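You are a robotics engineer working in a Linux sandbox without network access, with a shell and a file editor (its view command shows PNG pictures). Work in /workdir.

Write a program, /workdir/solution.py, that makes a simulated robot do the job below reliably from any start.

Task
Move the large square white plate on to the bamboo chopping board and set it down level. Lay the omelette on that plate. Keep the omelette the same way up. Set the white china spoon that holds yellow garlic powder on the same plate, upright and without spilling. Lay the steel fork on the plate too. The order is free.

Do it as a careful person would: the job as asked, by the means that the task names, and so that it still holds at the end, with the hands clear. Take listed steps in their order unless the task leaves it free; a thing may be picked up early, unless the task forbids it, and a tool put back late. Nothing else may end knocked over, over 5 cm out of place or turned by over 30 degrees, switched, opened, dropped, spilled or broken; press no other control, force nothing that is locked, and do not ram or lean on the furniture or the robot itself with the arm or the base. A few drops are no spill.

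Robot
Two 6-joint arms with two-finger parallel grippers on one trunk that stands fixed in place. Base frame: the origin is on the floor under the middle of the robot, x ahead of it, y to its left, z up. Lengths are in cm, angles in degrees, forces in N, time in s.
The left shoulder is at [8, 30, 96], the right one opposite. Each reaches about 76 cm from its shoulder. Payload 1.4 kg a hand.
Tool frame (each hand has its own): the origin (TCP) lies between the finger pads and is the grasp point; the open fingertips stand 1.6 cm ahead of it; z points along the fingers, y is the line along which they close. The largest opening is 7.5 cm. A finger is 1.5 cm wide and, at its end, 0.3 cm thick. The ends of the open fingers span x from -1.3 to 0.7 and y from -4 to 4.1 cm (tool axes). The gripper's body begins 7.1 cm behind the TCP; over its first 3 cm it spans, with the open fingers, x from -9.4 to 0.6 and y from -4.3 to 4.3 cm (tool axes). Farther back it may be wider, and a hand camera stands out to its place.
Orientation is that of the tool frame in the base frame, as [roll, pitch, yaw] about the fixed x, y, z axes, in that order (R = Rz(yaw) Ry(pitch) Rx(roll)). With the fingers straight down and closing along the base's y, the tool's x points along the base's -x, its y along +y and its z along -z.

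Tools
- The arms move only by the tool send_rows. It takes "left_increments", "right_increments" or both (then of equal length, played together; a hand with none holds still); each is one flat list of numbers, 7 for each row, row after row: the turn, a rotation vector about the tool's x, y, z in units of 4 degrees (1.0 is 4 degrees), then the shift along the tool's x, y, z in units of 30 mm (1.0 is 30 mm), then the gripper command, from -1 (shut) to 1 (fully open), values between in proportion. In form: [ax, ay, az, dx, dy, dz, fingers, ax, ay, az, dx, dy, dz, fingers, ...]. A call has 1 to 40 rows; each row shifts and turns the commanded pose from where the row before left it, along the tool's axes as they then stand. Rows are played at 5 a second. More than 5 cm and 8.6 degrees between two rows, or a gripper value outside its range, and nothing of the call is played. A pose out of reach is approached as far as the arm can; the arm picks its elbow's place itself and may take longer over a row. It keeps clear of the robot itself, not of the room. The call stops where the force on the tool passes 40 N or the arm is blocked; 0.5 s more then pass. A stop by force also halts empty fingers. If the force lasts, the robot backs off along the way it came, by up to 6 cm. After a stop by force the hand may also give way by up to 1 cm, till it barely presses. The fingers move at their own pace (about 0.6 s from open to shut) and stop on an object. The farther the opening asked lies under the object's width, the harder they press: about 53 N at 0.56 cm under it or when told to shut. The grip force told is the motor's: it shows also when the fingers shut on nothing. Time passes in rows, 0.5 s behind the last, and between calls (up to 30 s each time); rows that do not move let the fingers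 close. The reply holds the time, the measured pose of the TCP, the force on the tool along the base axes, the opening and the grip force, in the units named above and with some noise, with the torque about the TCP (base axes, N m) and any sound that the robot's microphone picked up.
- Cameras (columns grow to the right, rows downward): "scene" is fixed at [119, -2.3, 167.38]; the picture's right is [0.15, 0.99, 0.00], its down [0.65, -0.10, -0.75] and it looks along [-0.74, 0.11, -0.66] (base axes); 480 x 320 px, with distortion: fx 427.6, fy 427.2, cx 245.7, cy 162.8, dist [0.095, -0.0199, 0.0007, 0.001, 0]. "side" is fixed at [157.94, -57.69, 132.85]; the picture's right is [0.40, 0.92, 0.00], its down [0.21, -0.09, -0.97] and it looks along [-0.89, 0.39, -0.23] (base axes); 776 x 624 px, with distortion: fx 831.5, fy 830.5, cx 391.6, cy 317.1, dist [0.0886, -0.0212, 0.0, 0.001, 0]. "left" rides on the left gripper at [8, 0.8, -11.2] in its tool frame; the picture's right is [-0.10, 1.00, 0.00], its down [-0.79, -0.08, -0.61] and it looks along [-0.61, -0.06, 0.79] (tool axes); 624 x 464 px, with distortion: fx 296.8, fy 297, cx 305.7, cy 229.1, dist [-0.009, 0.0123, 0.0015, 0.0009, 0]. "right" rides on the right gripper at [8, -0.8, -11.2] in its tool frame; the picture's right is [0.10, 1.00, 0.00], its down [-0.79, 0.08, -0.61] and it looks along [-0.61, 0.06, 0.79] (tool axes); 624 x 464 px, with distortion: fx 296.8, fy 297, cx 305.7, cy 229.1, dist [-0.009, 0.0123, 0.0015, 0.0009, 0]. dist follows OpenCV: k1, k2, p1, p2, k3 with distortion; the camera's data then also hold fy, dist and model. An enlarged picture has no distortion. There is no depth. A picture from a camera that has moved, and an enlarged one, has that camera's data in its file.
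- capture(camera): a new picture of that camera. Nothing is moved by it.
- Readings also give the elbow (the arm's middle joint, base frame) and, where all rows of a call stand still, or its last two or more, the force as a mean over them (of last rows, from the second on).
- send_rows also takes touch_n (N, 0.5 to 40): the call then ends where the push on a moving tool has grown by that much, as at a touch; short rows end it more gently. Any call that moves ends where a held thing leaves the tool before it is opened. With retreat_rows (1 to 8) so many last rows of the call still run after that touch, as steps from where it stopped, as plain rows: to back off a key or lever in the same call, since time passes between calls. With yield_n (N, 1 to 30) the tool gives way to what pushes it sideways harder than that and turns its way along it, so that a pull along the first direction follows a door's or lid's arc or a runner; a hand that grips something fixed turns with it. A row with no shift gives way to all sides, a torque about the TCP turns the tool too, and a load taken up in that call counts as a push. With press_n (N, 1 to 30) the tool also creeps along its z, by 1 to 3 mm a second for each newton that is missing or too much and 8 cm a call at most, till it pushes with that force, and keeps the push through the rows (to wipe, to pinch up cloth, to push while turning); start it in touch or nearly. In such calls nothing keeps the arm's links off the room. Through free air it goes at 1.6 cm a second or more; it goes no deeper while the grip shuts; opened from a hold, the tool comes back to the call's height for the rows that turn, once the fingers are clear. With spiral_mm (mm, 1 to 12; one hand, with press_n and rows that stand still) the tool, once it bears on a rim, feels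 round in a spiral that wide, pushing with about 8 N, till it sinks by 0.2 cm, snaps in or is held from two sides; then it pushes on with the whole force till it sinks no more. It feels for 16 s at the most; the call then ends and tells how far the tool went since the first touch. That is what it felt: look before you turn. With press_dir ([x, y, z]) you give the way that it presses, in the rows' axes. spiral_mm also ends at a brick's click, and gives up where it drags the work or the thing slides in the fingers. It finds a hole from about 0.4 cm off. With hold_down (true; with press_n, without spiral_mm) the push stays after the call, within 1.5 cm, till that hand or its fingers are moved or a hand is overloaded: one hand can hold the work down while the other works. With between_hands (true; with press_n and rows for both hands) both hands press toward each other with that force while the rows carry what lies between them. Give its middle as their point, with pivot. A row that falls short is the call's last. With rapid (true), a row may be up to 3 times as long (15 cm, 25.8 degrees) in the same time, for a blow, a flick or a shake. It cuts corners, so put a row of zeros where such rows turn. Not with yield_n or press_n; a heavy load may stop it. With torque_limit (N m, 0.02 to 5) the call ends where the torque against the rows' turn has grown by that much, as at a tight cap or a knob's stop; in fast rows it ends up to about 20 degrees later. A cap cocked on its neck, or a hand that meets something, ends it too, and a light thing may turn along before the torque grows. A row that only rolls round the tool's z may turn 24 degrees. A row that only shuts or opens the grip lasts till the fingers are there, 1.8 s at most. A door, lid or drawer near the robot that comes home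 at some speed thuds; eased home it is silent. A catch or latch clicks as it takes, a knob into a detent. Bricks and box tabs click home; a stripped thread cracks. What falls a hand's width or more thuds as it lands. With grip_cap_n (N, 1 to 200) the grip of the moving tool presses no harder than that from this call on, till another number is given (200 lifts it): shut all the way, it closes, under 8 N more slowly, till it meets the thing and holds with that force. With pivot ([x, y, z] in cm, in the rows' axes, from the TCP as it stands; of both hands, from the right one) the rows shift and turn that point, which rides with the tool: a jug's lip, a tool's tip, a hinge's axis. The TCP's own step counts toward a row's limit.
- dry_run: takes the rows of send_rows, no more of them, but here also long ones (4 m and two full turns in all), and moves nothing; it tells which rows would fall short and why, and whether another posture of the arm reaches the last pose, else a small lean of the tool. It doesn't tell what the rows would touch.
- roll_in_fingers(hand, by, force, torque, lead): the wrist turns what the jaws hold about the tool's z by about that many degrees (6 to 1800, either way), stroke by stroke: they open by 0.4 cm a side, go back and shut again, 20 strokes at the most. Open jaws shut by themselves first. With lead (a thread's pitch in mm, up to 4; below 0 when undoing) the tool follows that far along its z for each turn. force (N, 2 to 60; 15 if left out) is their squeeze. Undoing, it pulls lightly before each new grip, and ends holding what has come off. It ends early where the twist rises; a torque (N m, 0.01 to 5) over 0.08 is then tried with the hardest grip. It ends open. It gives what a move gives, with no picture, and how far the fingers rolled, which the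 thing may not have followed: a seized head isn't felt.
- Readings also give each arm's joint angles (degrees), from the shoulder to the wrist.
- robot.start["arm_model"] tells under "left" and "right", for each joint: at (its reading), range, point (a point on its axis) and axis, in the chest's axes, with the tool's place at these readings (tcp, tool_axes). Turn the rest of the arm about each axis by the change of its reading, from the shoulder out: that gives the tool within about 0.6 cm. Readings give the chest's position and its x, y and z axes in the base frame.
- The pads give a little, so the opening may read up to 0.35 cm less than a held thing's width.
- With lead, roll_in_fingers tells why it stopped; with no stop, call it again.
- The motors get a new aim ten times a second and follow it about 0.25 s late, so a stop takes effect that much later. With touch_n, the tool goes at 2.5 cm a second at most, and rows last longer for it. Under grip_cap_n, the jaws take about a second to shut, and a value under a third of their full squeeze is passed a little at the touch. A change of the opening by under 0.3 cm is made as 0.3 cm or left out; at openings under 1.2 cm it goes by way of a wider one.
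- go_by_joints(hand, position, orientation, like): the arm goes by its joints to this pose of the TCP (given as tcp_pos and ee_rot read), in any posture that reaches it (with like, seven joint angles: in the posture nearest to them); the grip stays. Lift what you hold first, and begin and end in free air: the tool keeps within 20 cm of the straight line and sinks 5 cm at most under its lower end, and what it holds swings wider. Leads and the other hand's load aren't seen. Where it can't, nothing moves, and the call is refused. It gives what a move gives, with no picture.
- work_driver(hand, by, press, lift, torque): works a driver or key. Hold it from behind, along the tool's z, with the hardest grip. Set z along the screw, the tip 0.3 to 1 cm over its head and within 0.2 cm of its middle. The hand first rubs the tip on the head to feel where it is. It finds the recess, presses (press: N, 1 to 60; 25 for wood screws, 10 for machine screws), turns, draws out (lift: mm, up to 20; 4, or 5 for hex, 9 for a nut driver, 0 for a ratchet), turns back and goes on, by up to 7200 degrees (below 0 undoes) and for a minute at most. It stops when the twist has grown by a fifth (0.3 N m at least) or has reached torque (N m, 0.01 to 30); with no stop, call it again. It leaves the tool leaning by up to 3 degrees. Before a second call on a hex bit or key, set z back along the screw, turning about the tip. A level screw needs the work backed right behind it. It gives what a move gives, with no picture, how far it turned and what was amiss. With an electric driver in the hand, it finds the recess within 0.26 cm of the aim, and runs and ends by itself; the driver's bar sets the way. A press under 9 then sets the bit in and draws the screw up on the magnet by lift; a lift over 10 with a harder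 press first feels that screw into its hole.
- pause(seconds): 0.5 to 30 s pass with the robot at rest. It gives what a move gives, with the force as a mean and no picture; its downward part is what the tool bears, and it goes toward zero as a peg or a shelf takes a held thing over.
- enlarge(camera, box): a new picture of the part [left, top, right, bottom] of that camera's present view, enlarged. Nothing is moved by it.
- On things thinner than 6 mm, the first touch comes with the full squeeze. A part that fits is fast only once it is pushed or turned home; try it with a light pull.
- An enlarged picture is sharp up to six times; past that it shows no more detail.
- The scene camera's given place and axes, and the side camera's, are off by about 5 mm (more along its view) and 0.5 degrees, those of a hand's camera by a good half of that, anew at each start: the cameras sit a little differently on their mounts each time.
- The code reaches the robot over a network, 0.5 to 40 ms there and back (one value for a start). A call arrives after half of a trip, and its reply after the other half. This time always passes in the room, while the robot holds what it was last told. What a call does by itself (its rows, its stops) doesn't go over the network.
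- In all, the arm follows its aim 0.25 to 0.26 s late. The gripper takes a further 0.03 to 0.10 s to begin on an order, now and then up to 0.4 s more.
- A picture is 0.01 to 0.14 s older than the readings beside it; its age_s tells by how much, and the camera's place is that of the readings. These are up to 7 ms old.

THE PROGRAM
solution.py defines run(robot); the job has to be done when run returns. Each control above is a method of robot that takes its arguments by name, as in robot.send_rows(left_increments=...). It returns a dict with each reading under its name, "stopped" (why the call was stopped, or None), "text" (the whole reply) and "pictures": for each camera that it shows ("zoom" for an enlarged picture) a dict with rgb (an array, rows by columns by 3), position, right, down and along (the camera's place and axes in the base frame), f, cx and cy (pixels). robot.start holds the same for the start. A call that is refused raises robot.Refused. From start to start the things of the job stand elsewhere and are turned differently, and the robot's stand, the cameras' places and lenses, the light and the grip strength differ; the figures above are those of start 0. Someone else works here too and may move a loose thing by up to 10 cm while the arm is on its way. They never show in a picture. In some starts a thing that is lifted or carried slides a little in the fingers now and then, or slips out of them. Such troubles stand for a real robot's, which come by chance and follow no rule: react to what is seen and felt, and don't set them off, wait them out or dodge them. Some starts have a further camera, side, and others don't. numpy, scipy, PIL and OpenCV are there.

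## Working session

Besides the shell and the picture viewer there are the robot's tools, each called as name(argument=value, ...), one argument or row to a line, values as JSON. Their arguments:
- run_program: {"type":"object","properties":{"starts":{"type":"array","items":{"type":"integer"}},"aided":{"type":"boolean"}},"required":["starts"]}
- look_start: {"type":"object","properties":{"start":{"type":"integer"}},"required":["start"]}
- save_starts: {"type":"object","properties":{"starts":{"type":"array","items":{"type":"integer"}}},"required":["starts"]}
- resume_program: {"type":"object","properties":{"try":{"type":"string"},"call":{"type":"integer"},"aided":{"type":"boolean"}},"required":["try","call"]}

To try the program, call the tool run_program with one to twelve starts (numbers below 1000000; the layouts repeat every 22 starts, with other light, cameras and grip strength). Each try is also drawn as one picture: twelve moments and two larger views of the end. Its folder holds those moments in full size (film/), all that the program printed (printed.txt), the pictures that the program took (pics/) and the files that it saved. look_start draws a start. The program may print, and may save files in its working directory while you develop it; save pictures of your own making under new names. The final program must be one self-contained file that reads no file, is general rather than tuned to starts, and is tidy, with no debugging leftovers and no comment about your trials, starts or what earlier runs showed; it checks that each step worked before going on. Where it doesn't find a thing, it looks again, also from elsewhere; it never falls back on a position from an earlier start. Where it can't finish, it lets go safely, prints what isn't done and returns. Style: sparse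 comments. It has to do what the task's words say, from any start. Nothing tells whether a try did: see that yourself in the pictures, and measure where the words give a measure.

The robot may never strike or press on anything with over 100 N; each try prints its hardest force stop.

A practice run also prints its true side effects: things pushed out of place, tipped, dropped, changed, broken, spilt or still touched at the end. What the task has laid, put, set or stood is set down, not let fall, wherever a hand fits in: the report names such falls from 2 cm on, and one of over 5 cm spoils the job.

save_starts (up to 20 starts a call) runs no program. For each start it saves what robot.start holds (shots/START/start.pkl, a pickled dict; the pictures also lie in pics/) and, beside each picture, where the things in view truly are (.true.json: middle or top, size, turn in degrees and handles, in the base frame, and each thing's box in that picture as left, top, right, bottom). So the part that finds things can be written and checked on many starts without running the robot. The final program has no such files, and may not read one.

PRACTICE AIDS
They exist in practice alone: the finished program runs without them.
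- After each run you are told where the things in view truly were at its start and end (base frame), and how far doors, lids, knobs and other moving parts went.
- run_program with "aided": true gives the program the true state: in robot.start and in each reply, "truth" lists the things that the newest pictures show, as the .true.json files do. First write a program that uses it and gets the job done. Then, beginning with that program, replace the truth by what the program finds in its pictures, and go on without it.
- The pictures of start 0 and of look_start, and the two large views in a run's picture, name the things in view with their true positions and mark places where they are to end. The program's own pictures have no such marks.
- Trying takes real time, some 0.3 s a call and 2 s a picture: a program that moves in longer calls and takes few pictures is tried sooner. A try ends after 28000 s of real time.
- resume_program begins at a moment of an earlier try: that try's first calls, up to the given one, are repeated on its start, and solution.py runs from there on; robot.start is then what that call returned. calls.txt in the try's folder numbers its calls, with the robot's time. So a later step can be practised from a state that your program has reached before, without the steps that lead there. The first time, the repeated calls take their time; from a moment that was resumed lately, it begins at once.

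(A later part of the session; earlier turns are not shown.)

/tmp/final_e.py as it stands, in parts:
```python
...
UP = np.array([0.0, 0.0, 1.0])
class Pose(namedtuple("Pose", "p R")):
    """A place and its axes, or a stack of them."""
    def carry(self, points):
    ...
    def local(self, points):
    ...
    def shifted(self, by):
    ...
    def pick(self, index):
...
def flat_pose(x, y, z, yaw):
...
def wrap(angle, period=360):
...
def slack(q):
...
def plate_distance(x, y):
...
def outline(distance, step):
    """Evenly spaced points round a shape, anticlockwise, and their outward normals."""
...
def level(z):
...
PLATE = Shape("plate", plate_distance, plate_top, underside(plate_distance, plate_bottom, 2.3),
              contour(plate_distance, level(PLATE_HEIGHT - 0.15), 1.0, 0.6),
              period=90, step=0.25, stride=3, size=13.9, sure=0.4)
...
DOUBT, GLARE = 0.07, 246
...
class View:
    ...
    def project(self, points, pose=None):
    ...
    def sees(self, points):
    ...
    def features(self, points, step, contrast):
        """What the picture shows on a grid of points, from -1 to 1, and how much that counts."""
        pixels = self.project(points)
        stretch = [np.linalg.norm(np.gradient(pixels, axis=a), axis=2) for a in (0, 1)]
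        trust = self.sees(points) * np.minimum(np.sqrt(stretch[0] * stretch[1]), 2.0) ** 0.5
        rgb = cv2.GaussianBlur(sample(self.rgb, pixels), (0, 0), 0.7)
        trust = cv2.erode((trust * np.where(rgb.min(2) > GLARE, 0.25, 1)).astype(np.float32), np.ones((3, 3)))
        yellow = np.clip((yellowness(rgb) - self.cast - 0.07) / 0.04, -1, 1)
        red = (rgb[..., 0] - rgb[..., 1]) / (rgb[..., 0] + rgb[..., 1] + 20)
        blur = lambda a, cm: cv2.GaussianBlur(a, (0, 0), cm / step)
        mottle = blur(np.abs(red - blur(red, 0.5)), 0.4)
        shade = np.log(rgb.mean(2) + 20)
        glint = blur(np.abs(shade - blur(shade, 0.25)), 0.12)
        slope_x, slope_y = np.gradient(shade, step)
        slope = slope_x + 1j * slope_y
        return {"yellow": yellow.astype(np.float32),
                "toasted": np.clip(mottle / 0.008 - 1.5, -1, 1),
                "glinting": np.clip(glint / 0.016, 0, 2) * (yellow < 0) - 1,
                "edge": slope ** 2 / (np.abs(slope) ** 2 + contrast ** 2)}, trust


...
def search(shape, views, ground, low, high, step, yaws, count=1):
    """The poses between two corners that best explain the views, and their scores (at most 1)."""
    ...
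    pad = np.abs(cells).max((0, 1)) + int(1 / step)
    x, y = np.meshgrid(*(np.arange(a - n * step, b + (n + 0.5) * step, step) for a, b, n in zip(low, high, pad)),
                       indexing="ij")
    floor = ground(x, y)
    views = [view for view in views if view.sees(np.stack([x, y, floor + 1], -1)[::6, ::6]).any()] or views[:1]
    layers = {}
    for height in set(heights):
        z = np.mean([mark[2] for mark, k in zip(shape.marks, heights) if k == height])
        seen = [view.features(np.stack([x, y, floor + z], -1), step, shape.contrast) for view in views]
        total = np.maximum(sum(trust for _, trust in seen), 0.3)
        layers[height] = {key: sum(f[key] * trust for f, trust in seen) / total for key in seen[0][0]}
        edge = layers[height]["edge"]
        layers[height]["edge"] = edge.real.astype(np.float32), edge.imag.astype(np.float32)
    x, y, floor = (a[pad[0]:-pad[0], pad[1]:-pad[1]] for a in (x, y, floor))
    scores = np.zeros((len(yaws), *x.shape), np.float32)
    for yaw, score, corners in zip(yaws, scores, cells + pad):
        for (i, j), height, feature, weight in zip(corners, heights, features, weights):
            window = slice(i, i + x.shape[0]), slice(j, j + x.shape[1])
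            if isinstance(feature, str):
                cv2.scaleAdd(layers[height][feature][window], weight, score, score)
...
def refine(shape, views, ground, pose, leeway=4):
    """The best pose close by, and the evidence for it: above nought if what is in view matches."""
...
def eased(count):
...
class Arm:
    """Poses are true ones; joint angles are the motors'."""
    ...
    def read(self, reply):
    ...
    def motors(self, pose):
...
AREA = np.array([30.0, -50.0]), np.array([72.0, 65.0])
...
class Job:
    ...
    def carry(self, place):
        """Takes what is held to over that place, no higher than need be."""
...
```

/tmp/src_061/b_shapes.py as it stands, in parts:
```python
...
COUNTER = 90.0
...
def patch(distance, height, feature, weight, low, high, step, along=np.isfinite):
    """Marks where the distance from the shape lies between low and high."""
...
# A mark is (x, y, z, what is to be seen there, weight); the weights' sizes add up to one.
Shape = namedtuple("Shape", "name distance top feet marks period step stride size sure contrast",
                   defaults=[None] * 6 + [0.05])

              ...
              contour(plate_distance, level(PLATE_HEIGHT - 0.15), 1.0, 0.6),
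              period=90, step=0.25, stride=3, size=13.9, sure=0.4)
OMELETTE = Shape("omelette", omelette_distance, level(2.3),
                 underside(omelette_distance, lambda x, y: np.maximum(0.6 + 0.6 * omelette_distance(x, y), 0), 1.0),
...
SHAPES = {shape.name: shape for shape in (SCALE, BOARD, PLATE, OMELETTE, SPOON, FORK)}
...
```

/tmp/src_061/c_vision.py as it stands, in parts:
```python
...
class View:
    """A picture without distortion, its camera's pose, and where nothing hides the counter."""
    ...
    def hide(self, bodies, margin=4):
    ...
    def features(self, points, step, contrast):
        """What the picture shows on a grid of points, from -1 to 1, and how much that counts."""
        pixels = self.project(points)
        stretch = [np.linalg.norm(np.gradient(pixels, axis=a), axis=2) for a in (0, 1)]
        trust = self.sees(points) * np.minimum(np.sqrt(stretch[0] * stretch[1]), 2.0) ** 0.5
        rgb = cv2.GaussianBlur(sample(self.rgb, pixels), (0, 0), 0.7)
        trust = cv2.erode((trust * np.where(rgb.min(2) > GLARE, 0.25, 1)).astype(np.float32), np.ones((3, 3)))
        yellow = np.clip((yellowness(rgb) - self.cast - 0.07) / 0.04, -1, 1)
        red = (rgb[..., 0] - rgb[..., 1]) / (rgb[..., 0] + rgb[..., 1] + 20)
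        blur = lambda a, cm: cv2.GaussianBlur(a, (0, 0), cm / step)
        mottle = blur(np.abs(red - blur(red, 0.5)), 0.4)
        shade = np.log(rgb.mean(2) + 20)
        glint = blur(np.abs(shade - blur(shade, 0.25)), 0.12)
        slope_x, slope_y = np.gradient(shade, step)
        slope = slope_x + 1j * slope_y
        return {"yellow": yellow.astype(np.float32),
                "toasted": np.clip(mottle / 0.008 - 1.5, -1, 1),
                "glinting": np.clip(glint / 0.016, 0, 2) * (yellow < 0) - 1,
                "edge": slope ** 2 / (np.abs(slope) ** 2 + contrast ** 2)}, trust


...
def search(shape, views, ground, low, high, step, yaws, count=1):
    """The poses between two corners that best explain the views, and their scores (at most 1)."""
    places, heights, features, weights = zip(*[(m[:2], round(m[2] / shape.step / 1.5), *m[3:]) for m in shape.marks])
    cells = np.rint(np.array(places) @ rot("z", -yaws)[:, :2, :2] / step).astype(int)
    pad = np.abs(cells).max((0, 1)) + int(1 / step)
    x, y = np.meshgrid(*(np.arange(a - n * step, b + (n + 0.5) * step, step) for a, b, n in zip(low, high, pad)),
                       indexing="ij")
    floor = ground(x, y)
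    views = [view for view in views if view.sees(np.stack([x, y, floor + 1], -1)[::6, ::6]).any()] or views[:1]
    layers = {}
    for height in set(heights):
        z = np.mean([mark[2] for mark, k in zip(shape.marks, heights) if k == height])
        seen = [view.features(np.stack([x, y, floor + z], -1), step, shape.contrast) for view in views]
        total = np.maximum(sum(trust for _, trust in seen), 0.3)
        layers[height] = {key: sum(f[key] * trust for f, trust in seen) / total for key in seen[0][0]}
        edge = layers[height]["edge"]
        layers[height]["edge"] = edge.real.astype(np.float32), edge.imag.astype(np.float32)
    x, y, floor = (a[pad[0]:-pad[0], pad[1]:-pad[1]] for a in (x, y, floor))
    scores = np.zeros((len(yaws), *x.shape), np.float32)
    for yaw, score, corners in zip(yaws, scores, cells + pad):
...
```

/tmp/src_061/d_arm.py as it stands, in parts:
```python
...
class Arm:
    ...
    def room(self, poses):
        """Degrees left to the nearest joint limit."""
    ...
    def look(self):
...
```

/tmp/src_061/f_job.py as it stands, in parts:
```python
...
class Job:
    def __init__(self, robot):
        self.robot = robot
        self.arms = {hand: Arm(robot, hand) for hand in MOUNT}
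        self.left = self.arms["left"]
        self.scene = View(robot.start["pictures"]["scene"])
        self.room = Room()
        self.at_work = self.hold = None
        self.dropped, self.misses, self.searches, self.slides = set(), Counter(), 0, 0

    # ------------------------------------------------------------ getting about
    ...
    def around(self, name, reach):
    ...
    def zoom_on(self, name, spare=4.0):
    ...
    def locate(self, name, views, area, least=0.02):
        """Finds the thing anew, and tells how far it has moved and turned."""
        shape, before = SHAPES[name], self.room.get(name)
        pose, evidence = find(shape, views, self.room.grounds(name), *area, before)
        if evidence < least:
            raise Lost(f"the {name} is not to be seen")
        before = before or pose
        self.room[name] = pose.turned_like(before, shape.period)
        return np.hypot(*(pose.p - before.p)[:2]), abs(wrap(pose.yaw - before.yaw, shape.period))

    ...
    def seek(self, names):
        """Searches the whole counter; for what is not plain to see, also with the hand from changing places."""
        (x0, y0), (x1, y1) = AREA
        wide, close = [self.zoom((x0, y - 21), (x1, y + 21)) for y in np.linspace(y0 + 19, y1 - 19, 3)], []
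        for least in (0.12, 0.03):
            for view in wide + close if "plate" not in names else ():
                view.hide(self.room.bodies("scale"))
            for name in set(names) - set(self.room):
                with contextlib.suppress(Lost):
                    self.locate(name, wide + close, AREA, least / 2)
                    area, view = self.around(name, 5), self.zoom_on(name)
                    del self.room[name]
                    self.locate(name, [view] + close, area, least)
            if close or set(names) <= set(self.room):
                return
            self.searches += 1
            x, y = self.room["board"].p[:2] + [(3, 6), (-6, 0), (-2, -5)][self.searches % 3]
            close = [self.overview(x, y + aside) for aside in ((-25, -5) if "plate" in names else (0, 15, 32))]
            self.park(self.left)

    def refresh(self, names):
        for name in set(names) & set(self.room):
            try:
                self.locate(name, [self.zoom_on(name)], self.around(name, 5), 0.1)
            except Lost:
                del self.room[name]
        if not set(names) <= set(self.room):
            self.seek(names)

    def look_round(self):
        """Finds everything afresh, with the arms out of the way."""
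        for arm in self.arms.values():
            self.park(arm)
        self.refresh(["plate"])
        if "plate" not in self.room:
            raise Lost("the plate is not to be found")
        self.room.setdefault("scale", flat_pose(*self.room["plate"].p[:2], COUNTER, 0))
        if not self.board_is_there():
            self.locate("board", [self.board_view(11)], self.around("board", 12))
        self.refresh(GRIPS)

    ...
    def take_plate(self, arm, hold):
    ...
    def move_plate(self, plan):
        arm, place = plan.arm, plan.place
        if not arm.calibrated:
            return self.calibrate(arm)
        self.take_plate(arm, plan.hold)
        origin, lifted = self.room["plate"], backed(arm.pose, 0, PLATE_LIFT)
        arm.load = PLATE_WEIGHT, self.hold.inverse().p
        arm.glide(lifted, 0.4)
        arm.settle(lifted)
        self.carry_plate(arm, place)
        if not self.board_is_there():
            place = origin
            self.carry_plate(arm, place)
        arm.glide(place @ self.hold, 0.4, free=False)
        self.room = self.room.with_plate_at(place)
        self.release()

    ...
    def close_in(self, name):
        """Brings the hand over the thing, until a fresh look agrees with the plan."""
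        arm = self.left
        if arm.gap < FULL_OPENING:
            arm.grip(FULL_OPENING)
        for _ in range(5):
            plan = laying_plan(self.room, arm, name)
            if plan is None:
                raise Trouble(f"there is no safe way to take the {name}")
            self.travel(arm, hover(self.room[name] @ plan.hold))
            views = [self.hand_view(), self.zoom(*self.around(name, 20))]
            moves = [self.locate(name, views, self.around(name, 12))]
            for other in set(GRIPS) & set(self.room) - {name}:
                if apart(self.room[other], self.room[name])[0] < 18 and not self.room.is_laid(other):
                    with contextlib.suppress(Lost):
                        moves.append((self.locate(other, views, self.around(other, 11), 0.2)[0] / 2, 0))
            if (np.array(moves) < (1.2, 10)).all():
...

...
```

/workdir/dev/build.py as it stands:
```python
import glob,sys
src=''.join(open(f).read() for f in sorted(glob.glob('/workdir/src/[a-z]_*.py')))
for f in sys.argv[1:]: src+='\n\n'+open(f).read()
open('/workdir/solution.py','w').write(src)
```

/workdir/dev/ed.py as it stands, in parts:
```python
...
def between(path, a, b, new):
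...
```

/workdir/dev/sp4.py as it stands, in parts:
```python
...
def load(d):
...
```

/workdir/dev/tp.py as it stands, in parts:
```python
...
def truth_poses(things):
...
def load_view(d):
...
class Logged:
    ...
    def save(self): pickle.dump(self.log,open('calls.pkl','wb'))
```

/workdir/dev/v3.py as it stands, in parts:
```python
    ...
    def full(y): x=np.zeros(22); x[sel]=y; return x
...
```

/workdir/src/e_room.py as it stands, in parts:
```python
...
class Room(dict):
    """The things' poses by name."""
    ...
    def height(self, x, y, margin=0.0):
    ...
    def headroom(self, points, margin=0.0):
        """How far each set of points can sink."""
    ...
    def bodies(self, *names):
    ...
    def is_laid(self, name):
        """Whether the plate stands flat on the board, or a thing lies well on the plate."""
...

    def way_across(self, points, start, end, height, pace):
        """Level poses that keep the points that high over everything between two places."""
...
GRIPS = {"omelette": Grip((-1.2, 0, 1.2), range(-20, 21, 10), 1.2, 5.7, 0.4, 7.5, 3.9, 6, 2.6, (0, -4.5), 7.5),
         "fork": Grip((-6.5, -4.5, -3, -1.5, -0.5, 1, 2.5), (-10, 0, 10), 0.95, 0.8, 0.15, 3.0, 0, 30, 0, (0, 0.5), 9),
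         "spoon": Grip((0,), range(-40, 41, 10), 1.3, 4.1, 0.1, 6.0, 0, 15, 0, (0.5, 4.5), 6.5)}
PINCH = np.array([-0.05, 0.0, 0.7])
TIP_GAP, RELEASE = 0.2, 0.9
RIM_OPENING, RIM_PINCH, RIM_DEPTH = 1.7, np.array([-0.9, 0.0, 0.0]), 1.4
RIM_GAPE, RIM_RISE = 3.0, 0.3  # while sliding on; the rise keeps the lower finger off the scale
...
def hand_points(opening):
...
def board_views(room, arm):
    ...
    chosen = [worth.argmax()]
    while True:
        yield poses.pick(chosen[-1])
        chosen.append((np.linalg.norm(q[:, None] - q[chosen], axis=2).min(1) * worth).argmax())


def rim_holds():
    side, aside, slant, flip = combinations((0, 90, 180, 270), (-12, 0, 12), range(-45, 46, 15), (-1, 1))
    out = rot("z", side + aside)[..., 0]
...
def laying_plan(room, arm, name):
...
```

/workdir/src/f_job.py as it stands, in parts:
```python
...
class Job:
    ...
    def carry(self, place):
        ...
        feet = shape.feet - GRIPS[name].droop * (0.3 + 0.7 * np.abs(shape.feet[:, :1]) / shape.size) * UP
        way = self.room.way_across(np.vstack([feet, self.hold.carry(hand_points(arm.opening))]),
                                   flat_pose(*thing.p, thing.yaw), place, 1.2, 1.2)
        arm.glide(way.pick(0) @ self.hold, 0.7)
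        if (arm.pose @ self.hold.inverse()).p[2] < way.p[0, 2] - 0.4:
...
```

```bash
cd /workdir && cat > /tmp/pl1.py <<'E'
import glob,pickle,sys,numpy as np
exec(open('/tmp/final_e.py').read()+open('/workdir/dev/tp.py').read())
from PIL import Image
import json
def pic(f):
    d=json.load(open(f[:-4]+'.json')); d['rgb']=np.array(Image.open(f).convert('RGB')); return d
part=int(sys.argv[1])
runs=['025_start278','027_start34','039_start19','039_start485','040_start318','060_start531','060_start532','066_start551']+[d.split('/')[1] for d in sorted(glob.glob('runs/02[5-8]*/views.pkl'))[:60:5]]
for r in runs[part::2]:
    D=pickle.load(open(f'runs/{r}/views.pkl','rb')); F=D['finds']
    P=[f for f in F if f['name']=='plate']
    line=r+' true: '+' '.join(f"{len(f['ids'])}v{f['score']:.2f}" for f in P[:9])
    w=[f for f in F if len(f['ids'])==3 and f['name']!='plate'][:1]
    plate=Pose(*P[1]['pose'])
    for tag,ids in [('whole',P[0]['ids'])]+[('wide',f['ids']) for f in w]:
        V=[load_view(D['views'][i]) for i in ids]
        for v in V: v.plate=None
        out=[]
        for pose,_ in search(PLATE,V,level(91.8),*AREA,PLATE.step,np.arange(0,90,3),6):
            p,e=refine(PLATE,V,level(91.8),pose); out.append((np.hypot(*(p.p-plate.p)[:2]),e))
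        line+=f" | {tag} T{max([e for d,e in out if d<2],default=-9):.2f} F{max([e for d,e in out if d>2],default=-9):.2f}"
    print(line,flush=True)
E
(python3 /tmp/pl1.py 0 > /tmp/o0.txt 2>&1 &); python3 /tmp/pl1.py 1 > /tmp/o1.txt 2>&1; sleep 15; cat /tmp/o0.txt /tmp/o1.txt | cut -c1-200
```

```text
025_start278 true: 1v0.19 1v0.54 1v0.54 1v0.52 1v0.53 1v0.58 2v0.47 1v0.65 2v0.41 | whole T0.15 F-0.01 | wide T-9.00 F-0.08
039_start19 true: 1v0.35 1v0.52 1v0.52 1v0.52 1v0.49 1v0.58 2v0.31 1v0.53 1v0.54 | whole T0.20 F0.05 | wide T-9.00 F0.02
040_start318 true: 1v-0.05 3v-0.02 5v0.04 3v0.05 1v0.02 1v0.07 1v0.49 2v0.39 1v0.49 | whole T-0.05 F-0.04 | wide T-0.04 F-0.05
060_start532 true: 1v0.41 1v0.62 1v0.61 1v0.56 1v0.64 2v0.33 1v0.64 2v0.40 1v0.65 | whole T0.41 F0.04 | wide T-9.00 F0.06
025_start119 true: 1v0.34 1v0.44 1v0.42 1v0.40 1v0.39 1v0.61 2v0.37 1v0.62 2v0.34 | whole T0.34 F0.07 | wide T-9.00 F0.05
025_start34 true: 1v0.14 1v0.52 1v0.51 1v0.48 1v0.46 1v0.65 2v0.44 1v0.65 2v0.39 | whole T0.13 F0.02 | wide T-9.00 F0.02
028_start243 true: 1v0.39 1v0.51 1v0.54 1v0.54 1v0.53 1v0.57 | whole T0.39 F0.03 | wide T-9.00 F0.08
027_start34 true: 1v0.14 1v0.52 1v0.49 1v0.47 1v0.48 1v0.65 | whole T0.13 F0.02 | wide T-9.00 F0.03
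039_start485 true: 1v0.32 1v0.43 1v0.43 1v0.43 1v0.42 1v0.53 2v0.36 1v0.54 2v0.31 | whole T0.26 F0.00 | wide T-9.00 F0.01
060_start531 true: 1v0.37 1v0.53 1v0.53 1v0.51 1v0.61 2v0.34 1v0.58 2v0.30 1v0.51 | whole T0.37 F0.00 | wide T-9.00 F0.00
066_start551 true: 1v0.37 1v0.56 1v0.56 1v0.59 1v0.64 2v0.28 1v0.63 2v0.27 1v0.63 | whole T0.37 F0.00 | wide T-9.00 F0.01
025_start260 true: 1v0.40 1v0.56 1v0.56 1v0.54 1v0.52 1v0.60 2v0.34 1v0.59 2v0.28 | whole T0.40 F0.02 | wide T-9.00 F-0.02
027_start279 true: 1v0.34 1v0.46 1v0.47 1v0.46 1v0.51 1v0.64 | whole T0.34 F0.03 | wide T-9.00 F-0.04
028_start85 true: 1v0.16 1v0.32 1v0.29 1v0.35 1v0.41 1v0.63 | whole T0.16 F0.04 | wide T-9.00 F0.03
```

```bash
cd /workdir && cat > /tmp/pl2.py <<'E'
import glob,pickle,sys,numpy as np
exec(open('/tmp/final_e.py').read()+open('/workdir/dev/tp.py').read())
from PIL import Image
D=pickle.load(open(f'runs/040_start318/views.pkl','rb')); F=D['finds']
P=[f for f in F if f['name']=='plate']
for f in P[:7]: print(f['ids'],f['pose'][0],round(f['score'],2))
ids=P[2]['ids']+P[3]['ids'][:1]; plate=Pose(*P[3]['pose'])
M=Image.new('RGB',(1560,780))
for k,i in enumerate(ids):
    v=load_view(D['views'][i]); im=v.rgb.astype(np.uint8).copy(); v.plate=None
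    pts=outline(plate_distance,2.5)[0]
    for u in v.project(plate.carry(np.c_[pts,np.full(len(pts),2.45)])): cv2.circle(im,tuple(int(a) for a in u),1,(255,0,0),-1)
    print(i,refine(PLATE,[v],level(91.8),plate)[1],v.sees(plate.carry(np.c_[pts,np.full(len(pts),2.45)])[None]).mean())
    im=Image.fromarray(im); im.thumbnail((520,390)); M.paste(im,(k%3*520,k//3*390))
M.save('/tmp/m.png')
E
python3 /tmp/pl2.py
```

```text
[0] [36.3 13.1 91.8] -0.05
[1, 2, 3] [47.9 14.7 91.8] -0.02
[1, 2, 3, 4, 5] [ 51.25 -11.6   91.8 ] 0.04
[6, 4, 5] [ 51.25 -11.6   91.8 ] 0.05
[17] [ 51.25 -11.3   91.8 ] 0.02
[18] [ 51.25 -11.3   91.8 ] 0.07
[19] [50.51 12.39 91.8 ] 0.49
1 -0.16523394868291663 0.82857144
2 0.019994498737927136 0.74285716
3 0.0 0.0
4 0.09952680304132655 0.9142857
5 0.12896361145479923 0.75535715
6 -0.06114240884780886 1.0
```

View /tmp/m.png

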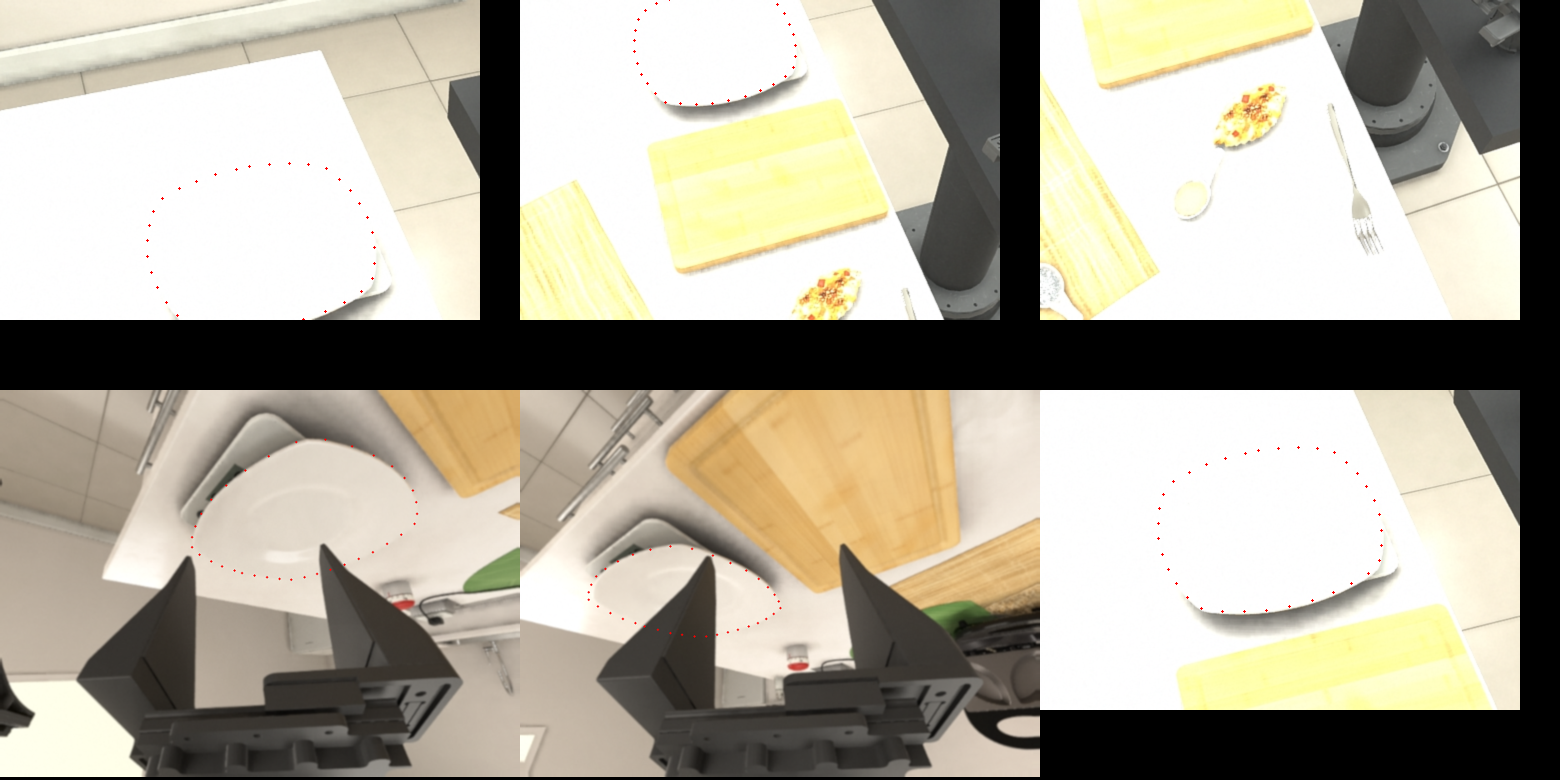

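```bash
cd /workdir && cat dev/ed.py; cat dev/ev2.py | head -40; cat > /tmp/e1.py <<'E'
import re
def sub(f,a,b):
    s=open(f).read(); assert s.count(a)==1,(f,a,s.count(a)); open(f,'w').write(s.replace(a,b))
B,C,D,R,J=['src/'+n for n in('b_shapes.py','c_vision.py','d_arm.py','e_room.py','f_job.py')]
sub(B,'''Shape = namedtuple("Shape", "name distance top feet marks period step stride size sure contrast",
                   defaults=[None] * 6 + [0.05])''','''# Vetoes are marks that can only speak against it; plain is the evidence that needs no second look.
Shape = namedtuple("Shape", "name distance top feet marks period step stride size sure contrast plain vetoes",
                   defaults=[None] * 6 + [0.05, 0.11, []])''')
sub(B,'''period=90, step=0.25, stride=3, size=13.9, sure=0.4)
''','''period=90, step=0.25, stride=3, size=13.9, sure=0.4, plain=0.25)
EMPTY_PLATE = PLATE._replace(vetoes=patch(plate_distance, level(1.5), "coloured", -2.0, -20, -1.2, 2.0))
''')
sub(C,'''    places, heights, features, weights = zip(*[(m[:2], round(m[2] / shape.step / 1.5), *m[3:]) for m in shape.marks])
''','''    marks = shape.marks + shape.vetoes
    places, heights, features, weights = zip(*[(m[:2], round(m[2] / shape.step / 1.5), *m[3:]) for m in marks])
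''')
sub(C,'zip(shape.marks, heights)','zip(marks, heights)')
sub(C,'''        return {"yellow": yellow.astype(np.float32),
''','''        return {"yellow": yellow.astype(np.float32),
                "coloured": np.maximum(yellow, 0).astype(np.float32),
''')
sub(J,'''        self.at_work = self.hold = None
        self.dropped''','''        self.at_work = self.hold = None
        self.plate_lifted = False
        self.dropped''')
sub(J,'''        shape, before = SHAPES[name], self.room.get(name)
''','''        shape = EMPTY_PLATE if name == "plate" and not self.plate_lifted else SHAPES[name]
        before = self.room.get(name)
''')
sub(J,'''        for least in (0.12, 0.03):
            for view in wide + close if "plate" not in names else ():
                view.hide(self.room.bodies("scale"))
            for name in set(names) - set(self.room):
                with contextlib.suppress(Lost):
''','''        while True:
            for view in wide + close if "plate" not in names else ():
                view.hide(self.room.bodies("scale"))
            for name in sorted(set(names) - set(self.room)):
                least = 0.03 if close else SHAPES[name].plain
                with contextlib.suppress(Lost):
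''')
sub(J,'''for aside in ((-25, -5) if "plate" in names else (0, 15, 32))]''','''for aside in ((-25, -10, 20) if "plate" in names else (0, 15, 32))]''')
sub(J,'''        for name in set(names) & set(self.room):
            try:
                self.locate(name, [self.zoom_on(name)], self.around(name, 5), 0.1)''','''        for name in sorted(set(names) & set(self.room)):
            try:
                self.locate(name, [self.zoom_on(name)], self.around(name, 5), SHAPES[name].plain)''')
sub(J,'''        self.room.setdefault("scale", flat_pose(*self.room["plate"].p[:2], COUNTER, 0))
''','''        if not self.plate_lifted:
            self.room["scale"] = flat_pose(*self.room["plate"].p[:2], COUNTER, 0)
''')
sub(J,'''        self.take_plate(arm, plan.hold)
''','''        self.take_plate(arm, plan.hold)
        self.plate_lifted = True
''')
sub(J,'for other in set(GRIPS) & set(self.room) - {name}:','for other in sorted(set(GRIPS) & set(self.room) - {name}):')
E
python3 /tmp/e1.py && cat > /tmp/pl3.py <<'E'
import glob,pickle,sys,numpy as np,json,time
exec(''.join(open(f).read() for f in sorted(glob.glob('/workdir/src/[a-z]_*.py')))+open('/workdir/dev/tp.py').read())
from PIL import Image
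def pic(f):
    d=json.load(open(f[:-4]+'.json')); d['rgb']=np.array(Image.open(f).convert('RGB')); return d
def test(tag,V,at):
    line=tag
    for S in (PLATE,EMPTY_PLATE):
        out=[]; t=time.time()
        for pose,_ in search(S,V,level(91.8),*AREA,S.step,np.arange(0,90,3),6):
            p,e=refine(S,V,level(91.8),pose); out.append((np.hypot(*(p.p[:2]-at)),e,p.p[:2]))
        f=max([o for o in out if o[0]>2],key=lambda o:o[1])
        line+=f" | T{max([o[1] for o in out if o[0]<2],default=-9):.2f} F{f[1]:.2f} {f[2]} {time.time()-t:.0f}s"
    print(line,flush=True)
for tag,ns in (('550 whole',[6]),('550 wide',[39,40,41]),('550 wide+hand',[39,40,41,46,50,53])):
    test(tag,[View(pic(glob.glob(f'runs/062_start550/pics/{n:03d}_*.png')[0])) for n in ns if n<45],(50.9,-11.5))
for r in ['040_start318','025_start278','027_start34','039_start19','028_start85','066_start551']:
    D=pickle.load(open(f'runs/{r}/views.pkl','rb')); P=[f for f in D['finds'] if f['name']=='plate']
    at=P[2]['pose'][0][:2]
    for ids in [P[0]['ids']]+([[1,2,3],[1,2,3,4,5],[4,5]] if '318' in r else []):
        V=[load_view(D['views'][i]) for i in ids]
        for v in V: v.plate=None
        test(f'{r} {ids}',V,at)
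E
python3 /tmp/pl3.py
```

```text
def sub(path, old, new, count=1):
    s=open(path).read(); assert s.count(old)>=1, (path, old); open(path,'w').write(s.replace(old,new,count))
def between(path, a, b, new):
    s=open(path).read(); i=s.index(a); j=s.index(b,i) if b else len(s); open(path,'w').write(s[:i]+new+s[j:])
a,b,c,d,e,f=['/workdir/src/'+n+'.py' for n in ('a_geom','b_shapes','c_vision','d_arm','e_room','f_job')]
# offline: re-run chosen logged finds with the present finder
from lib import *
import multiprocessing as mp
cv2.setNumThreads(1)
def job(a):
    run,n,name=a.split(':'); d=pickle.load(open(f'/workdir/runs/{run}/views.pkl','rb')); out=''
    for f in d['finds']:
        if f['n']==int(n) and f['name']==name:
            room=Room({k:Pose(*v) for k,v in f['room'].items()}); views=[load_view(d['views'][i]) for i in f['ids']]
            for v in views: v.plate=room.get('plate')
            t0=time.time(); p,e=find(SHAPES[name],views,room.grounds(name),f['low'],f['high']); t=Pose(*f['truth'])
            out+=f"{a} {len(views)}v was {f['score']:.2f} now {e:.2f} z {p.p[2]:.2f} tilt {np.degrees(np.arccos(p.R[2,2])):.0f} off {(p.p-t.p)[:2]} {wrap(p.yaw-t.yaw,SHAPES[name].period):.0f} t={time.time()-t0:.1f}"
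            room[name]=p
            arm=Arm(type('R',(),{'start':pickle.load(open('/workdir/shots/0/start.pkl','rb'))}),'left')
            if name in GRIPS:
                t0=time.time(); pl=laying_plan(room,arm,name)
                out+=' plan '+(f"{pl.merit:.2f} o={pl.opening:.1f} {pl.hold.p} bank={np.degrees(np.arcsin(pl.hold.R[2,1])):.0f}" if pl else 'NONE')+f' t={time.time()-t0:.1f}'
    return out
if __name__=='__main__':
    with mp.Pool(2) as p: print('\n'.join(p.map(job,sys.argv[1:],1)))
550 whole | T-0.02 F0.05 [51.  37.1] 1s | T-0.02 F0.04 [50.5 -9. ] 1s
550 wide | T0.18 F0.03 [50.9 37.1] 1s | T0.18 F-0.10 [ 37.45 -38.5 ] 2s
550 wide+hand | T0.18 F0.03 [50.9 37.1] 1s | T0.18 F-0.10 [ 37.45 -38.5 ] 2s
040_start318 [0] | T-9.00 F-0.04 [36.3 13.1] 1s | T-0.21 F-0.15 [50.05 -9.4 ] 1s
040_start318 [1, 2, 3] | T-9.00 F-0.02 [47.9 14.7] 1s | T-9.00 F-0.03 [51.05 -8.75] 2s
040_start318 [1, 2, 3, 4, 5] | T0.04 F-0.03 [48.   14.75] 1s | T0.04 F-0.12 [45.55 -9.1 ] 2s
040_start318 [4, 5] | T0.07 F0.04 [48.35 14.75] 1s | T0.07 F-0.03 [45.65 -8.3 ] 1s
025_start278 [0] | T0.15 F-0.01 [56.35 12.15] 1s | T0.15 F-0.14 [42.25 -9.75] 1s
027_start34 [0] | T0.13 F0.02 [55.85  2.35] 1s | T0.13 F-0.09 [ 52.4  -22.55] 1s
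039_start19 [0] | T0.20 F0.05 [55.75 12.1 ] 1s | T0.20 F0.05 [49.6  48.75] 1s
028_start85 [0] | T0.16 F0.04 [47.15 12.15] 1s | T0.16 F0.07 [48. 50.] 1s
066_start551 [0] | T0.37 F0.00 [60.25  2.  ] 1s | T0.37 F-0.02 [ 53.35 -46.65] 1s
```

```bash
cd /workdir && cat > /tmp/e2.py <<'E'
import sys; sys.path.insert(0,'dev')
from ed import *
sub(c,'''        """What the picture shows on a grid of points, from -1 to 1, and how much that counts."""''',
'''        """What the picture shows on a grid of points (-1 to 1), how well, and its say against other pictures."""''')
sub(c,'''        trust = cv2.erode((trust * np.where(rgb.min(2) > GLARE, 0.25, 1)).astype(np.float32), np.ones((3, 3)))
''','''        burnt = rgb.min(2) > GLARE
        trust = cv2.erode((trust * np.where(burnt, 0.25, 1)).astype(np.float32), np.ones((3, 3)))
        say = np.where(ndimage.minimum_filter(burnt, 7), trust / 20, trust)
''')
sub(c,'''contrast ** 2)}, trust
''','''contrast ** 2)}, trust, say
''')
sub(c,'''        seen = [view.features(np.stack([x, y, floor + z], -1), step, shape.contrast) for view in views]
        total = np.maximum(sum(trust for _, trust in seen), 0.3)
        layers[height] = {key: sum(f[key] * trust for f, trust in seen) / total for key in seen[0][0]}
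''','''        grid = np.stack([x, y, floor + z], -1)
        seen, trusts, says = zip(*[view.features(grid, step, shape.contrast) for view in views])
        scale = np.minimum(sum(trusts) / 0.3, 1) / (sum(says) + 1e-6)
        layers[height] = {key: scale * sum(f[key] * say for f, say in zip(seen, says)) for key in seen[0]}
''')
E
python3 /tmp/e2.py; cat > /tmp/pl4.py <<'E'
import glob,pickle,sys,numpy as np,json,time
new={}; exec(''.join(open(f).read() for f in sorted(glob.glob('/workdir/src/[a-z]_*.py')))+open('/workdir/dev/tp.py').read(),new)
old={}; exec(open('/tmp/final_e.py').read()+open('/workdir/dev/tp.py').read(),old)
for r in sys.argv[1:]:
    D=pickle.load(open(f'runs/{r}/views.pkl','rb')); line=r
    for f in D['finds']:
        if len(f['ids'])<2 or f['held'] or f['name']=='board' or not f['truth'] and '318' not in r: continue
        o=[]
        for g in (old,new):
            Pose=g['Pose']; room=g['Room']({k:Pose(*v) for k,v in f['room'].items()}); V=[g['load_view'](D['views'][i]) for i in f['ids']]
            p=Pose(*f['pose']); q,e=g['refine'](g['SHAPES'][f['name']],V,g['plane'](p),p); o.append((e,q.p))
        if abs(o[0][0]-o[1][0])>0.004: line+=f" {f['name'][:2]}{len(V)}:{o[0][0]:.2f}>{o[1][0]:.2f}({np.linalg.norm(o[0][1]-o[1][1]):.1f})"
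    print(line,flush=True)
E
python3 /tmp/pl4.py 040_start318 025_start278 025_start34 039_start19 039_start485 066_start551 027_start279; python3 /tmp/pl3.py | grep 318
```

```text
040_start318 pl5:0.04>0.06(0.0) pl3:0.05>0.07(0.0) sp6:0.20>0.21(0.0) sp4:0.19>0.20(0.0) sp2:0.17>0.18(0.0) sp6:0.01>0.02(0.0) sp6:0.20>0.21(0.1) sp4:0.19>0.20(0.0) sp6:0.14>0.14(0.0) sp4:0.16>0.16(0.0)
025_start278
025_start34
039_start19
039_start485 sp2:0.05>0.06(0.0)
066_start551
027_start279
040_start318 [0] | T-9.00 F-0.04 [36.3 13.1] 1s | T-0.21 F-0.15 [50.05 -9.4 ] 1s
040_start318 [1, 2, 3] | T-9.00 F-0.02 [47.9 14.7] 1s | T-9.00 F-0.02 [51.05 -8.75] 2s
040_start318 [1, 2, 3, 4, 5] | T0.06 F-0.02 [47.9  14.75] 2s | T0.06 F-0.09 [45.55 -9.1 ] 3s
040_start318 [4, 5] | T0.07 F0.04 [48.35 14.75] 1s | T0.07 F-0.03 [45.65 -8.3 ] 1s
```

```bash
cd /workdir && cat > /tmp/e3.py <<'E'
import sys; sys.path.insert(0,'dev')
from ed import *
between(e,'    def way_across(','\n\n# ---','''    def way_across(self, points, tipped, start, end):
        """Level poses that keep the points well over everything, and the tipped ones too as far as the plate."""
        swing = wrap(end.yaw - start.yaw)
        length = max(np.linalg.norm(end.p - start.p), abs(swing) / 4, 1.0)
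        t = np.r_[0, eased(int(1.25 * length) + 2)]
        x, y, _ = (start.p + t[:, None] * (end.p - start.p)).T
        track = flat_pose(x, y, 0, start.yaw + t * swing)
        outside = plate_distance(*self["plate"].local(track.p).T[:2]) > 0
        need = np.maximum(CARRY_GAP - self.headroom(track.carry(points), 2.5),
                          outside * (TIP_GAP - self.headroom(track.carry(tipped), 1.5)))
        return track.shifted((need - 0.8 * length * np.abs(t[:, None] - t)).max(1)[:, None] * UP)
''')
sub(e,'TIP_GAP, RELEASE = 0.2, 0.9\n','TIP_GAP, CARRY_GAP, RELEASE = 0.2, 1.2, 0.9\nSINKING, TIPPING = 0.6, 0.4  # a thing that slides in the fingers: how far it sinks, and how much more per cm from them\n')
sub(f,'''        way = self.room.way_across(np.vstack([feet, self.hold.carry(hand_points(arm.opening))]),
                                   flat_pose(*thing.p, thing.yaw), place, 1.2, 1.2)
''','''        tipped = shape.feet - (SINKING + TIPPING * np.abs(shape.feet[:, :1] - self.hold.carry(PINCH)[0])) * UP
        way = self.room.way_across(np.vstack([feet, self.hold.carry(hand_points(arm.opening))]), tipped,
                                   flat_pose(*thing.p, thing.yaw), place)
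''')
E
python3 /tmp/e3.py; cat dev/lib.py | head -30; cat > /tmp/w1.py <<'E'
import glob,pickle,sys,numpy as np,json,time
exec(''.join(open(f).read() for f in sorted(glob.glob('/workdir/src/[a-z]_*.py')))+open('/workdir/dev/tp.py').read())
rng=np.random.default_rng(int(sys.argv[1]))
for n in range(int(sys.argv[1]),22,2):
    s=pickle.load(open(f'shots/{n}/start.pkl','rb'))
    T={}
    for g in glob.glob(f'shots/{n}/pics/*.true.json'):
        j=json.load(open(g)); j=j if isinstance(j,list) else j['things']
        for t in j: T[t['name']]=t
    P=truth_poses(list(T.values())); arm=Arm(type('R',(),{'start':s}),'left')
    line=f'{n}:'
    for rep in range(4):
        room=Room(P); room['scale']=flat_pose(*P['plate'].p[:2],90,0)
        room['plate']=flat_pose(*(P['board'].p[:2]+[0.2,-1.2]),91.75,rng.choice([0,15,-15]))
        if rep: room['fork']=flat_pose(P['fork'].p[0]+rng.uniform(0,6),P['fork'].p[1]+rng.uniform(-3,7),90,P['fork'].yaw+rng.uniform(-40,40))
        for name in ('omelette','fork','spoon') if rep==0 else ('fork',):
            if rep: room.pop('omelette')
            pl=laying_plan(room,arm,name)
            if not pl: line+=f' {name[0]}-none'; continue
            thing=room.pop(name); shape=SHAPES[name]; o=[]
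            feet = shape.feet - GRIPS[name].droop * (0.3 + 0.7 * np.abs(shape.feet[:, :1]) / shape.size) * UP
            tipped = shape.feet - (SINKING + TIPPING * np.abs(shape.feet[:, :1] - pl.hold.carry(PINCH)[0])) * UP
            for tp in (tipped+9*UP,tipped):
                way=room.way_across(np.vstack([feet,pl.hold.carry(hand_points(GRIPS[name].width))]),tp,flat_pose(*thing.p,thing.yaw),pl.place)
                o.append((way.p[0,2]-90,way.p[:,2].max()-90,way.p[-1,2]-pl.place.p[2],min(slack(arm.motors(way.pick(k)@pl.hold)) for k in range(len(way.p)))))
            if name=='fork' or abs(o[0][1]-o[1][1])>0.05: line+=f' {name[0]}[{o[1][0]:.1f} {o[0][1]:.1f}>{o[1][1]:.1f} e{o[1][2]:.1f} r{o[0][3]:.0f}>{o[1][3]:.0f}]'
            room[name]=pl.place
    print(line,flush=True)
E
(python3 /tmp/w1.py 0 > /tmp/o0.txt 2>&1 &); python3 /tmp/w1.py 1 > /tmp/o1.txt 2>&1; sleep 10; cat /tmp/o0.txt /tmp/o1.txt | cut -c1-220
```

```text
import glob,pickle,json,sys,time
sys.path.insert(0,'/workdir/dev')
for _f in sorted(glob.glob('/workdir/src/[a-z]_*.py'))+['/workdir/dev/tp.py']: exec(compile(open(_f).read(),_f,'exec'))
from mont import mont
0: f[4.3 6.8>7.8 e3.2 r19>19] s[2.2 5.6>5.8 e2.7 r23>20] f[4.3 5.6>7.8 e1.2 r24>24] f[4.9 5.6>9.3 e1.2 r22>14] f[4.9 5.6>8.8 e1.2 r22>14]
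2: f[4.9 6.6>8.9 e3.0 r21>21] s[1.4 5.6>5.8 e2.7 r27>27] f[4.9 5.6>7.3 e1.2 r24>20] f[6.3 5.6>7.8 e1.2 r25>25] f[4.9 5.6>9.3 e1.2 r25>22]
4: f[4.9 6.8>7.2 e3.2 r24>16] s[1.4 5.7>5.8 e2.8 r30>29] f[4.3 5.6>7.8 e1.2 r24>15] f[4.9 5.6>7.3 e1.2 r27>16] f[4.3 5.6>7.8 e1.2 r27>18]
6: f[4.3 6.8>8.2 e3.2 r19>19] s[1.4 5.5>5.8 e2.5 r27>27] f[4.3 5.6>8.7 e1.2 r24>19] f[4.3 5.6>8.7 e1.2 r24>17] f[4.3 5.6>8.2 e1.2 r24>21]
8: f[4.9 6.6>7.2 e3.0 r21>20] s[1.4 5.6>5.8 e2.6 r25>24] f[4.3 5.6>7.8 e1.2 r21>15] f[4.9 5.6>8.1 e1.2 r25>23] f[4.9 5.6>7.2 e1.2 r24>21]
10: f[4.3 6.8>7.8 e3.2 r19>19] s[1.4 5.6>5.8 e2.6 r29>28] f[4.3 5.6>7.8 e1.2 r24>24] f[4.3 5.6>7.8 e1.2 r24>24] f[4.9 5.6>9.3 e1.2 r24>15]
12: f[4.3 6.6>7.8 e3.0 r19>19] s[3.3 5.5>5.8 e2.5 r22>22] f[4.3 5.6>7.8 e1.2 r25>25] f[4.9 5.6>9.3 e1.2 r21>13] f[4.3 5.6>7.8 e1.2 r25>19]
14: f[4.3 6.8>7.8 e3.2 r19>19] s[1.4 5.5>5.8 e2.5 r29>29] f[5.5 5.6>9.3 e1.2 r19>12] f[4.3 5.6>7.8 e1.2 r24>23] f[4.9 5.6>9.3 e1.2 r20>11]
16: f[4.9 6.6>8.5 e3.0 r21>21] s[1.4 5.7>5.8 e2.7 r31>30] f[4.9 5.6>7.2 e1.2 r20>10] f[4.3 5.6>7.8 e1.2 r21>13] f[4.3 5.6>7.8 e1.2 r23>16]
18: f[4.9 6.6>9.2 e3.0 r21>20] s[2.1 5.7>5.8 e2.9 r21>21] f[4.9 5.6>7.2 e1.2 r24>17] f[4.9 5.6>8.1 e1.2 r25>21] f[4.9 5.6>7.2 e1.2 r24>17]
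20: f[4.3 6.8>7.8 e3.2 r19>19] s[2.7 5.5>5.8 e2.5 r17>17] f[4.3 5.6>7.8 e1.2 r24>18] f[4.3 5.6>7.8 e1.2 r27>19] f[4.3 5.6>7.8 e1.2 r24>21]
1: f[4.3 6.6>7.8 e3.0 r24>17] s[1.4 5.5>5.8 e2.6 r28>28] f[4.3 5.6>7.8 e1.2 r33>33] f-none f[5.1 5.6>7.8 e1.2 r33>33]
3: f[4.3 6.8>7.8 e3.2 r21>17] s[1.4 5.5>5.8 e2.5 r23>22] f[4.3 5.6>7.8 e1.2 r27>25] f[4.3 5.6>7.8 e1.2 r26>26] f[4.3 5.6>8.3 e1.2 r27>25]
5: f[4.9 6.6>8.5 e3.0 r21>19] s[1.4 5.6>5.8 e2.6 r20>20] f[5.8 5.6>7.8 e1.2 r14>8] f[4.3 5.6>7.8 e1.2 r24>20] f[4.9 5.6>7.4 e1.2 r21>12]
7: f[4.9 6.6>9.3 e3.0 r21>21] s[5.3 5.5>5.8 e2.4 r23>23] f[4.3 5.6>8.7 e1.2 r25>18] f[4.9 5.6>9.3 e1.2 r25>21] f[4.9 5.6>9.3 e1.2 r25>19]
9: f[4.3 6.6>7.8 e3.0 r17>10] s[1.4 5.6>5.8 e2.7 r22>22] f[4.9 5.6>7.2 e1.2 r23>18] f[4.9 5.6>7.2 e1.2 r21>15] f[4.9 5.6>8.5 e1.2 r25>17]
11: f[4.3 6.8>7.8 e3.2 r19>19] s[5.3 5.5>5.8 e2.3 r23>23] f[4.3 5.6>8.7 e1.2 r24>18] f[4.3 5.6>8.2 e1.2 r24>22] f[4.3 5.6>7.8 e1.2 r24>24]
13: f[4.9 6.6>7.7 e3.0 r21>20] s[1.4 5.7>5.8 e2.7 r22>22] f[4.9 5.6>7.2 e1.2 r16>11] f[4.9 5.6>7.2 e1.2 r25>23] f[4.3 5.6>7.8 e1.2 r17>11]
15: f[4.3 6.8>7.8 e3.2 r19>19] s[1.4 5.6>5.8 e2.6 r30>30] f[4.3 5.6>8.5 e1.2 r27>20] f[4.9 5.6>9.3 e1.2 r22>14] f[4.3 5.6>7.8 e1.2 r24>24]
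17: f[4.3 6.8>7.8 e3.2 r21>21] s[1.4 5.7>5.8 e2.7 r26>26] f[4.3 5.6>8.3 e1.2 r27>26] f[4.3 5.6>8.3 e1.2 r27>25] f[4.3 5.6>7.8 e1.2 r27>27]
19: f[4.9 6.6>9.3 e3.0 r21>21] s[4.8 5.7>5.8 e2.7 r21>21] f[4.9 5.6>8.1 e1.2 r25>22] f[4.9 5.6>9.3 e1.2 r25>19] f[4.9 5.6>9.3 e1.2 r25>19]
21: f[4.3 6.7>7.8 e3.1 r20>14] s[1.4 5.5>5.8 e2.6 r25>24] f[4.6 5.6>7.8 e1.2 r25>18] f[4.3 5.6>7.8 e1.2 r24>17] f[4.3 5.6>7.8 e1.2 r15>9]
```

```bash
cd /workdir && cat > /tmp/e4.py <<'E'
import sys; sys.path.insert(0,'dev')
from ed import *
between(e,'    def way_across(','\n\n# ---','''    def way_across(self, points, tipped, start, end):
        """Level poses that keep the points well over everything; as far as the plate, no tipped one can snag."""
        swing = wrap(end.yaw - start.yaw)
        length = max(np.linalg.norm(end.p - start.p), abs(swing) / 4, 1.0)
        t = np.r_[0, eased(int(1.25 * length) + 2)]
        x, y, _ = (start.p + t[:, None] * (end.p - start.p)).T
        track = flat_pose(x, y, 0, start.yaw + t * swing)
        outside = plate_distance(*self["plate"].local(track.p).T[:2]) > 0
        x, y, z = np.moveaxis(track.carry(tipped), -1, 0)
        tops = self.height(x, y, 1.5)
        need = np.maximum(CARRY_GAP - self.headroom(track.carry(points), 2.5),
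                          outside * np.where(tops > COUNTER, tops + TIP_GAP - z, 0).max(1))
        return track.shifted((need - 0.8 * length * np.abs(t[:, None] - t)).max(1)[:, None] * UP)
''')
sub(f,'''        if not self.plate_lifted:
            self.room["scale"]''','''        if not self.plate_lifted and not self.room.is_laid("plate"):
            self.room["scale"]''')
E
python3 /tmp/e4.py; python3 dev/build.py dev/tp.py dev/trace.py; awk 'length>120' src/*.py; timeout 100 python3 /tmp/w1.py 1 | head -3
```

```text
1: f[1.8 6.6>7.8 e3.0 r24>23] s[1.2 5.5>5.8 e2.6 r28>28] f[3.4 5.6>7.8 e1.2 r33>33] f-none f[5.1 5.6>7.8 e1.2 r33>33]
3: f[2.5 6.8>7.8 e3.2 r21>20] s[1.2 5.5>5.8 e2.5 r23>23] f[1.2 5.6>7.8 e1.2 r27>25] f[1.2 5.6>7.8 e1.2 r26>26] f[1.2 5.6>8.3 e1.2 r27>25]
5: f[1.2 6.6>8.5 e3.0 r21>19] s[1.2 5.6>5.8 e2.6 r20>20] f[5.8 5.6>7.8 e1.2 r14>8] f[1.2 5.6>7.8 e1.2 r24>20] f[1.2 5.6>7.4 e1.2 r21>15]Traceback (most recent call last):
  File "/tmp/w1.py", line 28, in <module>
    print(line,flush=True)
    ~~~~~^^^^^^^^^^^^^^^^^
BrokenPipeError: [Errno 32] Broken pipe
Exception ignored on flushing sys.stdout:
BrokenPipeError: [Errno 32] Broken pipe
```

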